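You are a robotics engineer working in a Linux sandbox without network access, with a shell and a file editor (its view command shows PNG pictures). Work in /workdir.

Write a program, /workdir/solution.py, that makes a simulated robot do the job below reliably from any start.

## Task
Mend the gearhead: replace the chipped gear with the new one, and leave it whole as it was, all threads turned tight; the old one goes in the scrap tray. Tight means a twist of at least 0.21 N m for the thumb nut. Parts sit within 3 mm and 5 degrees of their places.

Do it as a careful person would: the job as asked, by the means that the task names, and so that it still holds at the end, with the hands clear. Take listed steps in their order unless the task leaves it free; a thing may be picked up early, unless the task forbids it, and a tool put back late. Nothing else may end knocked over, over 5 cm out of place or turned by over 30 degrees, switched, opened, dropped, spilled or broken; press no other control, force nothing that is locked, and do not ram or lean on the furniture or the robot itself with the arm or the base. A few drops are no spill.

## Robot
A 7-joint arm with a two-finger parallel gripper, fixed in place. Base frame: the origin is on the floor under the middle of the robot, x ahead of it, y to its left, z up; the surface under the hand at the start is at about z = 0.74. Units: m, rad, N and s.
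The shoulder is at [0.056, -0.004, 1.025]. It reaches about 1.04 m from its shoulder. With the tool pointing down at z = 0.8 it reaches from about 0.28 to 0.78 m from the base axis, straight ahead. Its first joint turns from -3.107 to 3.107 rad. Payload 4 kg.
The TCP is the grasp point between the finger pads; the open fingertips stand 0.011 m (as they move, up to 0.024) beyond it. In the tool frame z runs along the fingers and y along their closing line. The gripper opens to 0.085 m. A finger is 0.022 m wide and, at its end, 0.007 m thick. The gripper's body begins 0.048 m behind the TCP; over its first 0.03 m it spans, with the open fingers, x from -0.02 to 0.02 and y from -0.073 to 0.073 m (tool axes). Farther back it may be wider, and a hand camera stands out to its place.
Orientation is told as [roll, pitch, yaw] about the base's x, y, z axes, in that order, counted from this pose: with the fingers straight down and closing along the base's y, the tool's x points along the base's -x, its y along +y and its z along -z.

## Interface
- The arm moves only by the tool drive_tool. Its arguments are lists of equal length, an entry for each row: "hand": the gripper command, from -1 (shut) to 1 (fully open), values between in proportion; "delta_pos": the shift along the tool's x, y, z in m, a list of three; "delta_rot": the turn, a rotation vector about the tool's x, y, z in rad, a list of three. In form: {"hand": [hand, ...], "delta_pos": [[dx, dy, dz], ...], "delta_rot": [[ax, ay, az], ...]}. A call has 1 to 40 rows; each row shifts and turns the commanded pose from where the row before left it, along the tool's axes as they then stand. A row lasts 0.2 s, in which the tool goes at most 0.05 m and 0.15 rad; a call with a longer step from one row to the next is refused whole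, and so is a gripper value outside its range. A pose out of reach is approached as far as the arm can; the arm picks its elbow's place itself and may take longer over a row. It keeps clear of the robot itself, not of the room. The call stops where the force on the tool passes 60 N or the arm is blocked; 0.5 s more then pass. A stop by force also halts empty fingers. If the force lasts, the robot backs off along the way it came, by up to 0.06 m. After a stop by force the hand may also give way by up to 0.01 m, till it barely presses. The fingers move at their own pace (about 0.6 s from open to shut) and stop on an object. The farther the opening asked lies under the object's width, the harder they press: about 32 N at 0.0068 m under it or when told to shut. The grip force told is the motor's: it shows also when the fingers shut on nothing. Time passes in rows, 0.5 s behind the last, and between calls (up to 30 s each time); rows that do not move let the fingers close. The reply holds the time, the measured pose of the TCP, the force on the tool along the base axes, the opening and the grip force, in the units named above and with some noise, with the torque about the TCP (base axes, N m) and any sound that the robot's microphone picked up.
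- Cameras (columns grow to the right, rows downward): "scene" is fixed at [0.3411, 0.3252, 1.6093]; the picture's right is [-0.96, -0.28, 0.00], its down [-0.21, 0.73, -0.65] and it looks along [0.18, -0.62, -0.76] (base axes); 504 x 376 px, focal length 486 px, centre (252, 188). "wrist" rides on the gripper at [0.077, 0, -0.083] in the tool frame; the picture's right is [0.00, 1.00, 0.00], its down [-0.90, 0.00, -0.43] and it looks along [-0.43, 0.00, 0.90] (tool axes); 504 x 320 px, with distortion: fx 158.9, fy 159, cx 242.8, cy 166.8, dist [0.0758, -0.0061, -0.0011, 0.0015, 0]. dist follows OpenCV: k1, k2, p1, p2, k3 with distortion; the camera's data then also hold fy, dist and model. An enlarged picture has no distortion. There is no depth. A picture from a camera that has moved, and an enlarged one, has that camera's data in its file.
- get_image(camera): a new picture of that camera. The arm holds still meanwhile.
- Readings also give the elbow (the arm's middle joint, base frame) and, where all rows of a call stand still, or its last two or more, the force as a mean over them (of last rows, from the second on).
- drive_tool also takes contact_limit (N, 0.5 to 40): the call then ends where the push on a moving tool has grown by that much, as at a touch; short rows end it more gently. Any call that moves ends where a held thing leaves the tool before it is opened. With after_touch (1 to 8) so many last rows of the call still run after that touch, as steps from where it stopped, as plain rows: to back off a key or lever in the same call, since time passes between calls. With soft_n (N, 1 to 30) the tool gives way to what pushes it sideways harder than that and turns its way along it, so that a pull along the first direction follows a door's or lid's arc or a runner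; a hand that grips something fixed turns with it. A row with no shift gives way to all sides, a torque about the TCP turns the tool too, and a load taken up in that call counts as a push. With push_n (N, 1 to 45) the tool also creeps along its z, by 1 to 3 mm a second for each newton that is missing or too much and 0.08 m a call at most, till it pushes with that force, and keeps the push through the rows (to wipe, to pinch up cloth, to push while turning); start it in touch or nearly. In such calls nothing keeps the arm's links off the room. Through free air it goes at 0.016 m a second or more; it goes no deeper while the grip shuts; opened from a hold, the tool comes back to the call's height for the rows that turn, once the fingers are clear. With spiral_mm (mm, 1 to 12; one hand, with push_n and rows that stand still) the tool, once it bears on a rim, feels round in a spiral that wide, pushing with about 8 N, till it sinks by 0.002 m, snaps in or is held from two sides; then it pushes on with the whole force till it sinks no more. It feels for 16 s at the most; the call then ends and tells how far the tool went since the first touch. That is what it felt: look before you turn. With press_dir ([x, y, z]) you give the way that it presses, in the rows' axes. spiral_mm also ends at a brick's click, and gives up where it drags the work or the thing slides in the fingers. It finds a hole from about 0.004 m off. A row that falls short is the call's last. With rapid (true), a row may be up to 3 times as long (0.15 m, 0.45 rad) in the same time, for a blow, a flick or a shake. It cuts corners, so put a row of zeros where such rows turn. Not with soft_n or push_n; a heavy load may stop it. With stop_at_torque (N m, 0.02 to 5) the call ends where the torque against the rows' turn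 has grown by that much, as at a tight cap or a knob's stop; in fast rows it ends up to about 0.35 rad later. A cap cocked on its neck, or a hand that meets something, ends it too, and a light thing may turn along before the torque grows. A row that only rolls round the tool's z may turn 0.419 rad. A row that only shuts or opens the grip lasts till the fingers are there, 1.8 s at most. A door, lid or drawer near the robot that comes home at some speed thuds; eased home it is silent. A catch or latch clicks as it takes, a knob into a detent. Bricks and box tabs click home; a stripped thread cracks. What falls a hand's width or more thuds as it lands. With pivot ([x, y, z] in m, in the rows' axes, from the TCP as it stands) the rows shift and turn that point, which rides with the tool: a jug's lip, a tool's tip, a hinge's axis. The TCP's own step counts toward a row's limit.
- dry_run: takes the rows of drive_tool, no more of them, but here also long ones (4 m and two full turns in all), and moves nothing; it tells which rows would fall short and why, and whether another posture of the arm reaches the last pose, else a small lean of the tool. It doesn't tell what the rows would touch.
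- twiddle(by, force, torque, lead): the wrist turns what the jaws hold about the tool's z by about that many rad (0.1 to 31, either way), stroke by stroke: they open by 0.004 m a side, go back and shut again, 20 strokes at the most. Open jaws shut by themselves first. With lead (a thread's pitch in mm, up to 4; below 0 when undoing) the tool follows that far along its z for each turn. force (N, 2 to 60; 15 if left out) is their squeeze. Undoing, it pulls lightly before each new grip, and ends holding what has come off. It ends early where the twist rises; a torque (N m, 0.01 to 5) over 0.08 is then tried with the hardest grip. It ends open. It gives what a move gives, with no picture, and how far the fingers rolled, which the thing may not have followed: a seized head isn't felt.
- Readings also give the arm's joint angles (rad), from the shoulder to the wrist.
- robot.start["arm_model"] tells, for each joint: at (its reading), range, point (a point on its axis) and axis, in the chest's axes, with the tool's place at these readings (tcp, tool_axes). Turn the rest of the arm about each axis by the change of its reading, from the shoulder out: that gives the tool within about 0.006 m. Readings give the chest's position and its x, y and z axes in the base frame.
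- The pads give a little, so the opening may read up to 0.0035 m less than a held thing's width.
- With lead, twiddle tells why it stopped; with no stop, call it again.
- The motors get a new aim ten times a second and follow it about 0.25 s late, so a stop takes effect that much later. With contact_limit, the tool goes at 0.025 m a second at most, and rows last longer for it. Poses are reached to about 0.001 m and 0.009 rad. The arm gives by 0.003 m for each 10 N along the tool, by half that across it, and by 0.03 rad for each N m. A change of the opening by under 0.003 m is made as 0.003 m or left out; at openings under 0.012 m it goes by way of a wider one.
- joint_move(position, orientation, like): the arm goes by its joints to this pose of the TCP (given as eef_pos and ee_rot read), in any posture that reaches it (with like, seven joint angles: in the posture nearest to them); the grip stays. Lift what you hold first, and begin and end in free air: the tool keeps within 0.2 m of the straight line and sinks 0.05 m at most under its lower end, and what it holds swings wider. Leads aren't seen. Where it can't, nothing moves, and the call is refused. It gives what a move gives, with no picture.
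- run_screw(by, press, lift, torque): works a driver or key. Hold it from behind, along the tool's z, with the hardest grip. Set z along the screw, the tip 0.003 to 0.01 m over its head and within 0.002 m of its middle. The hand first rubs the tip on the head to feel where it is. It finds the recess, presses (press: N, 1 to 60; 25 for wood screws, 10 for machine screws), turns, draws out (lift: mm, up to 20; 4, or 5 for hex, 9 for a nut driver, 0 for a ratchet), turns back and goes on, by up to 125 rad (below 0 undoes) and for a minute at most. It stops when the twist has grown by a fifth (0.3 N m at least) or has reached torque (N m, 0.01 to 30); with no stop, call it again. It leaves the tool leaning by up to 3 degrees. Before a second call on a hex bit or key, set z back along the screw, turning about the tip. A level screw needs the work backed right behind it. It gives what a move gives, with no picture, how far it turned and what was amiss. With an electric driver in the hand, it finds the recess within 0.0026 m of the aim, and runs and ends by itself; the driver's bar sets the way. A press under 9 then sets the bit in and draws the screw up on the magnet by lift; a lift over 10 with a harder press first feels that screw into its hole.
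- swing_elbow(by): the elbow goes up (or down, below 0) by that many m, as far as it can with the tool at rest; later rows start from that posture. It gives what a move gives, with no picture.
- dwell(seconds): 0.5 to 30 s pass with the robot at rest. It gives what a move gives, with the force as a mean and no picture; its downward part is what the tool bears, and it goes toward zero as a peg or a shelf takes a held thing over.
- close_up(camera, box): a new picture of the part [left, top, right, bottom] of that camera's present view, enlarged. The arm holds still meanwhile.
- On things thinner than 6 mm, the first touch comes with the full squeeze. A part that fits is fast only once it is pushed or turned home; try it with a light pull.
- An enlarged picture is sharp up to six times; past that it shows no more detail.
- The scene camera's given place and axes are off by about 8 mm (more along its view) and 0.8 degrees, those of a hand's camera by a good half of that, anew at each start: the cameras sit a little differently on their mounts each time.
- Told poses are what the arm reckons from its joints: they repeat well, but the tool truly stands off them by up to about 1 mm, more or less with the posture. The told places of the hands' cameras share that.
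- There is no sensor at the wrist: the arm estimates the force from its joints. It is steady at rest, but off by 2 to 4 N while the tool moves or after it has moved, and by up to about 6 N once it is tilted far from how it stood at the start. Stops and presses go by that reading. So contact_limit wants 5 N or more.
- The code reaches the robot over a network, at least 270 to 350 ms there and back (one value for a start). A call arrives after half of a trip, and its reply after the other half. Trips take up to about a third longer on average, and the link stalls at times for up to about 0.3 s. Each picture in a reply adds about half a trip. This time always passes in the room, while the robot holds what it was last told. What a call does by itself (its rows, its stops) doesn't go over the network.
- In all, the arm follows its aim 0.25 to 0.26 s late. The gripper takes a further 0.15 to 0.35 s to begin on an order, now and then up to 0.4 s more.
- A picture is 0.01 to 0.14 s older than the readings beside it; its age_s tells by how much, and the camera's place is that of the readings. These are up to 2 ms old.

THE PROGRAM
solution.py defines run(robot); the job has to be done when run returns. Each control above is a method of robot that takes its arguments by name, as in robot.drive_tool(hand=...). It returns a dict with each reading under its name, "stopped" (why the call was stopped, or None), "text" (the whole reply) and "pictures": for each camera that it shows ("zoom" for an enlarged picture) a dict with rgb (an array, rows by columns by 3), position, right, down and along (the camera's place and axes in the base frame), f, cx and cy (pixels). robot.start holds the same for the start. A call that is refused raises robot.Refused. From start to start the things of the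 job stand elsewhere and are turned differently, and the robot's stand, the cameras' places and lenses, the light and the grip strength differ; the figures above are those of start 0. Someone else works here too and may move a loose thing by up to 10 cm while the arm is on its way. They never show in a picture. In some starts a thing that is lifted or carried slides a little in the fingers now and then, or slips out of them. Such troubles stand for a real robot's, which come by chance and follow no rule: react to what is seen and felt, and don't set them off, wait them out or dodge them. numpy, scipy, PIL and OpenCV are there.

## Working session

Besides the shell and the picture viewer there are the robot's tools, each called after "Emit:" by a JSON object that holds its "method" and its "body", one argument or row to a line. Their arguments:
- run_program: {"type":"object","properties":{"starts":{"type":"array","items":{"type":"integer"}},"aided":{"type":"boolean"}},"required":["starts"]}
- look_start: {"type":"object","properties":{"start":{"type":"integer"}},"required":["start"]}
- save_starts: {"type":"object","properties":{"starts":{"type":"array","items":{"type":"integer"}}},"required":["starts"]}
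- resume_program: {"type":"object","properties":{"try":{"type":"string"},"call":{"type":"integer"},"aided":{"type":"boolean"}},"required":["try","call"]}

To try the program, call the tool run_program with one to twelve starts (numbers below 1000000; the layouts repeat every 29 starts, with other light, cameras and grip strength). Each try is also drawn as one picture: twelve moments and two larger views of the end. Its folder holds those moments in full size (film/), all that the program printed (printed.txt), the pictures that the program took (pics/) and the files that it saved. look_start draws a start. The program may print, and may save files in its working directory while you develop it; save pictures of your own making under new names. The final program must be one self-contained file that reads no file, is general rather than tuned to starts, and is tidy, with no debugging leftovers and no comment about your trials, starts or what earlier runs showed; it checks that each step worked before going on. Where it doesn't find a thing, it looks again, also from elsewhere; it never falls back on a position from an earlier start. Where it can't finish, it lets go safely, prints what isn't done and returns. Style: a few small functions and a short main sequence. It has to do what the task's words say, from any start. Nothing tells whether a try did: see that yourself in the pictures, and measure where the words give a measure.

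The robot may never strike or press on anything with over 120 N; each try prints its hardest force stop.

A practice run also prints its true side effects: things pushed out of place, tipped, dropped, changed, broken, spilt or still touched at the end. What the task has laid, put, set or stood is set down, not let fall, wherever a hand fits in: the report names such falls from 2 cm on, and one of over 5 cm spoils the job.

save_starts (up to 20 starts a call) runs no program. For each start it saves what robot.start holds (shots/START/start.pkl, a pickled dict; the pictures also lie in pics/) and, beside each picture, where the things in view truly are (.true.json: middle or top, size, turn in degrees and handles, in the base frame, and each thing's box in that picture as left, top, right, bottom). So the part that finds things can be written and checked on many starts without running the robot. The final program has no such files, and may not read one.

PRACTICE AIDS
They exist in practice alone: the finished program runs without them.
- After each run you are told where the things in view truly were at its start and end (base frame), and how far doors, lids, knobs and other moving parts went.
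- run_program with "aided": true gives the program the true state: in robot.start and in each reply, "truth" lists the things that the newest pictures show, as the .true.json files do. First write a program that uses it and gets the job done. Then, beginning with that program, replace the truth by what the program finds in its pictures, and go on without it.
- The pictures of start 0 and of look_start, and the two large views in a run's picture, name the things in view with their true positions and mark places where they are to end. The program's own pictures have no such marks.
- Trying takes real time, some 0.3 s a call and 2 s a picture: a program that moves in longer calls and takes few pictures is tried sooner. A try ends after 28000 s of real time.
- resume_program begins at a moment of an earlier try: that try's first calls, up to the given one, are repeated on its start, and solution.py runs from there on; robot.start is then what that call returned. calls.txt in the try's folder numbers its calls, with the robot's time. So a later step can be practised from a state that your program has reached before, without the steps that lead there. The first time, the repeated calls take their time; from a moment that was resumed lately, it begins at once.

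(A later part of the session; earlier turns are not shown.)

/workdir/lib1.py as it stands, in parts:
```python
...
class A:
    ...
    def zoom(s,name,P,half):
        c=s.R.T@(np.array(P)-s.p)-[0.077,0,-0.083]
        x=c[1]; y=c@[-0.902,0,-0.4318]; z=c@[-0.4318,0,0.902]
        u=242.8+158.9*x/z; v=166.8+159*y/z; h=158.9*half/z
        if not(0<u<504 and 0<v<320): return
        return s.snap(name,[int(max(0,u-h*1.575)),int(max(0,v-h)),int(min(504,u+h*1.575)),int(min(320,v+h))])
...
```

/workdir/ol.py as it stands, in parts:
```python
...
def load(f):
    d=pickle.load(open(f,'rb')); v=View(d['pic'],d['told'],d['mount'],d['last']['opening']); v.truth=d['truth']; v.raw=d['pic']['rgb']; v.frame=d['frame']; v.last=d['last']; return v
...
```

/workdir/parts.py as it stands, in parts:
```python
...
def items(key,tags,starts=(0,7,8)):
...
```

```bash
cd /workdir && cat > tmp/inner.py <<'EOF'
import glob,json,cv2,numpy as np
C={292:(.48,-.08,-90),295:(.354,-.537,-135),302:(.354,-.608,-135),15:(.58,-.18,-90),16:(.283,-.396,-135),17:(.389,-.502,-135),18:(.58,-.23,-90),19:(.283,-.537,-135),20:(.48,-.08,-90),21:(.354,-.396,-135),22:(.283,-.467,-135),23:(.68,-.23,-90),24:(.389,-.502,-135),25:(.247,-.573,-135),26:(.354,-.608,-135),27:(.283,-.537,-135),28:(.318,-.643,-135)}
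tiles=[]
for s,(x,y,a) in C.items():
    d=glob.glob('runs/02[123]_start%d'%s)[0]
    a=np.radians(a); p=np.array([x-0.007*np.cos(a),y-0.007*np.sin(a),0.79])
    hit=None
    for f in sorted(glob.glob(d+'/pics/*zoom.json')):
        j=json.load(open(f)); v=p-j['position']; z=v@j['along']
        if z<=0: continue
        u=np.array([v@j['right'],v@j['down']])/z*j['f']+(j['cx'],j['cy'])
        if j['f']>800 and np.abs(u-(252,160)).max()<70: hit=f
    im=cv2.resize(cv2.imread(hit[:-4]+'png'),(315,200))
    cv2.putText(im,'%d %s'%(s,hit.split('/')[-1][:3]),(3,16),0,0.55,(0,255,0),2); tiles.append(im)
tiles+=[np.zeros_like(tiles[0])]*(20-len(tiles))
cv2.imwrite('tmp/a.png',np.vstack([np.hstack(tiles[i:i+4]) for i in range(0,20,4)]))
EOF
python3 tmp/inner.py
```

```text
(no output)
```

View /workdir/tmp/a.png

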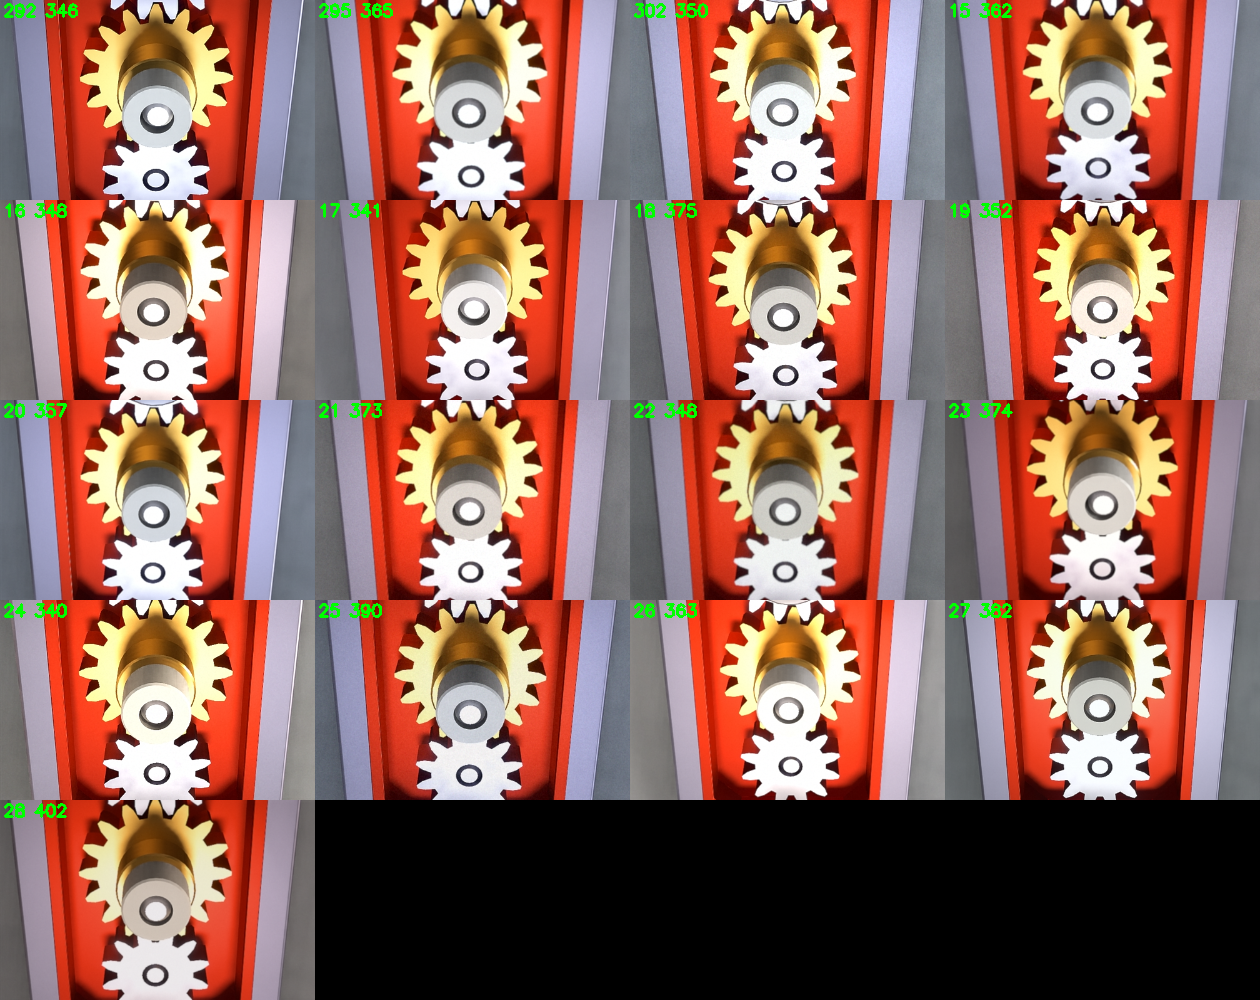

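View /workdir/runs/023_start28/film.png

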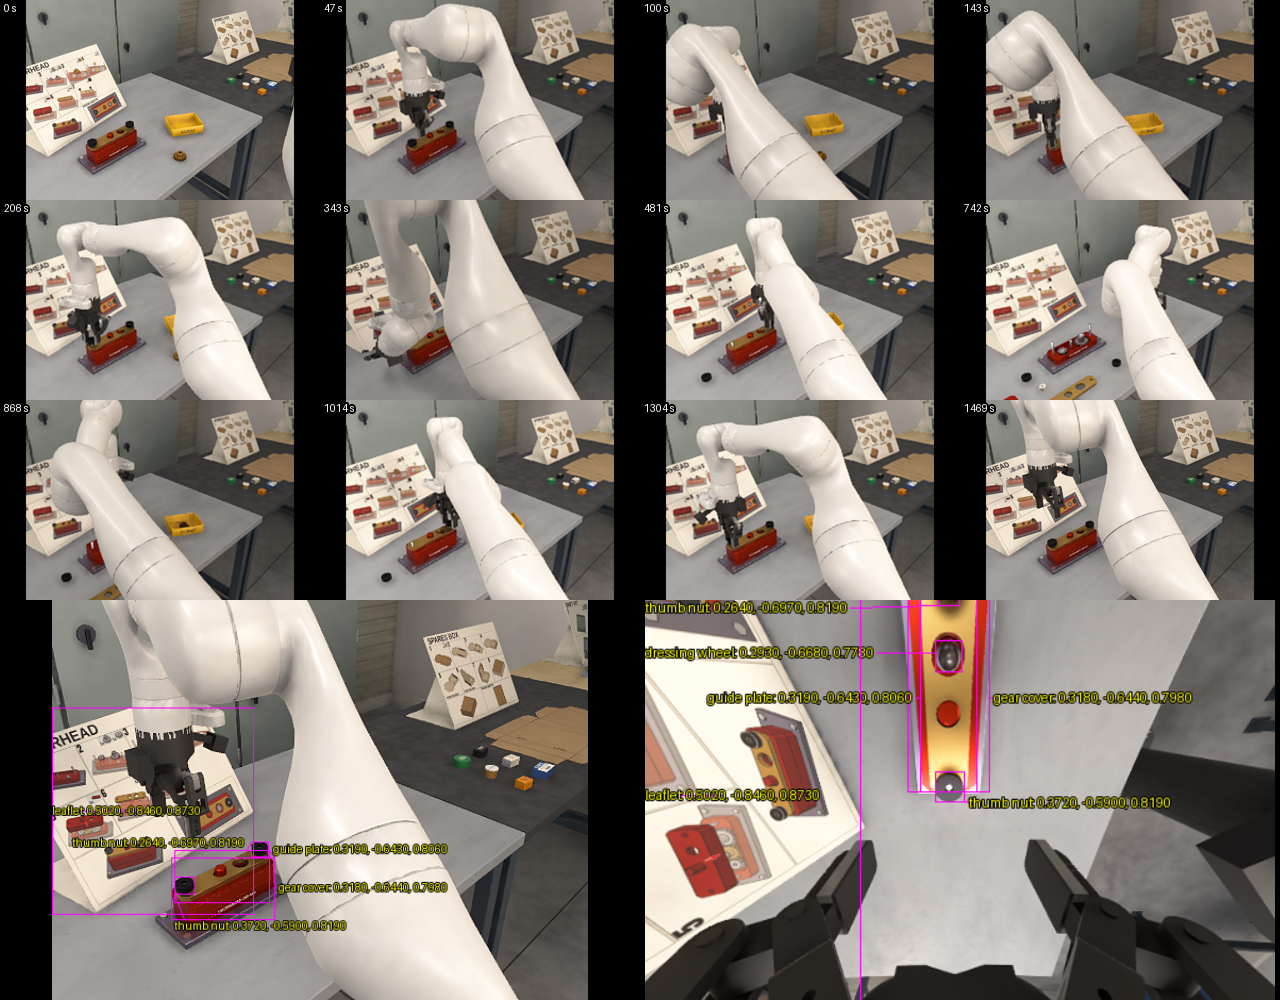

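```bash
cd /workdir && cmp solution.py runs/023_start28/solution.py && cmp solution.py runs/021_start292/solution.py && echo same; cat runs/02[123]_*/printed.txt | sort | uniq -c; grep -l slipped runs/02[123]_*/printed.txt | wc -l; tail -32 solution.py
```

```text
same
      1 The chipped gear: it slipped out of the fingers.
      2 The gear cover: it slipped out of the fingers.
     17 The gearhead is mended.
      1 The guide plate: it slipped out of the fingers.
      1 The guide plate: it turned or slid away as the fingers shut.
      2 The left thumb nut: it slipped out of the fingers.
      2 The new gear: it slipped out of the fingers.
      1 The right thumb nut: it slipped out of the fingers.
      2 The spacer bush: it slipped out of the fingers.
9
    return bench


def mend(arm, to_do):
    """Do the job, striking each step off the list when it is done."""
    bench = set_up(arm)
    *nuts, plate, cover, spacer, old, new, tray = bench.things
    for part in (*nuts, plate, cover, spacer):
        set_aside(bench, part)
    to_do.pop(0)
    scrap(bench, old, tray)
    to_do.pop(0)
    new.seat = old.seat
    for part in (new, spacer, cover, plate):
        fit_part(bench, part)
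    to_do.pop(0)
    for nut in reversed(nuts):
        fit_nut(bench, nut)
    to_do.pop(0)


def run(robot):
    arm = Arm(robot)
    to_do = ["take the gearhead apart", "put the chipped gear in the scrap tray",
             "build the gearhead up with the new gear", "tighten the thumb nuts"]
    try:
        mend(arm, to_do)
        print("The gearhead is mended.")
    except (Trouble, Lost, robot.Refused) as trouble:
        print(f"Stopped: {trouble}. Not done: {'; '.join(to_do)}.")
    with suppress(Trouble, robot.Refused):
        arm.lift(max(TABLE_Z + 0.2 - arm.aim[2, 3], 0))
```

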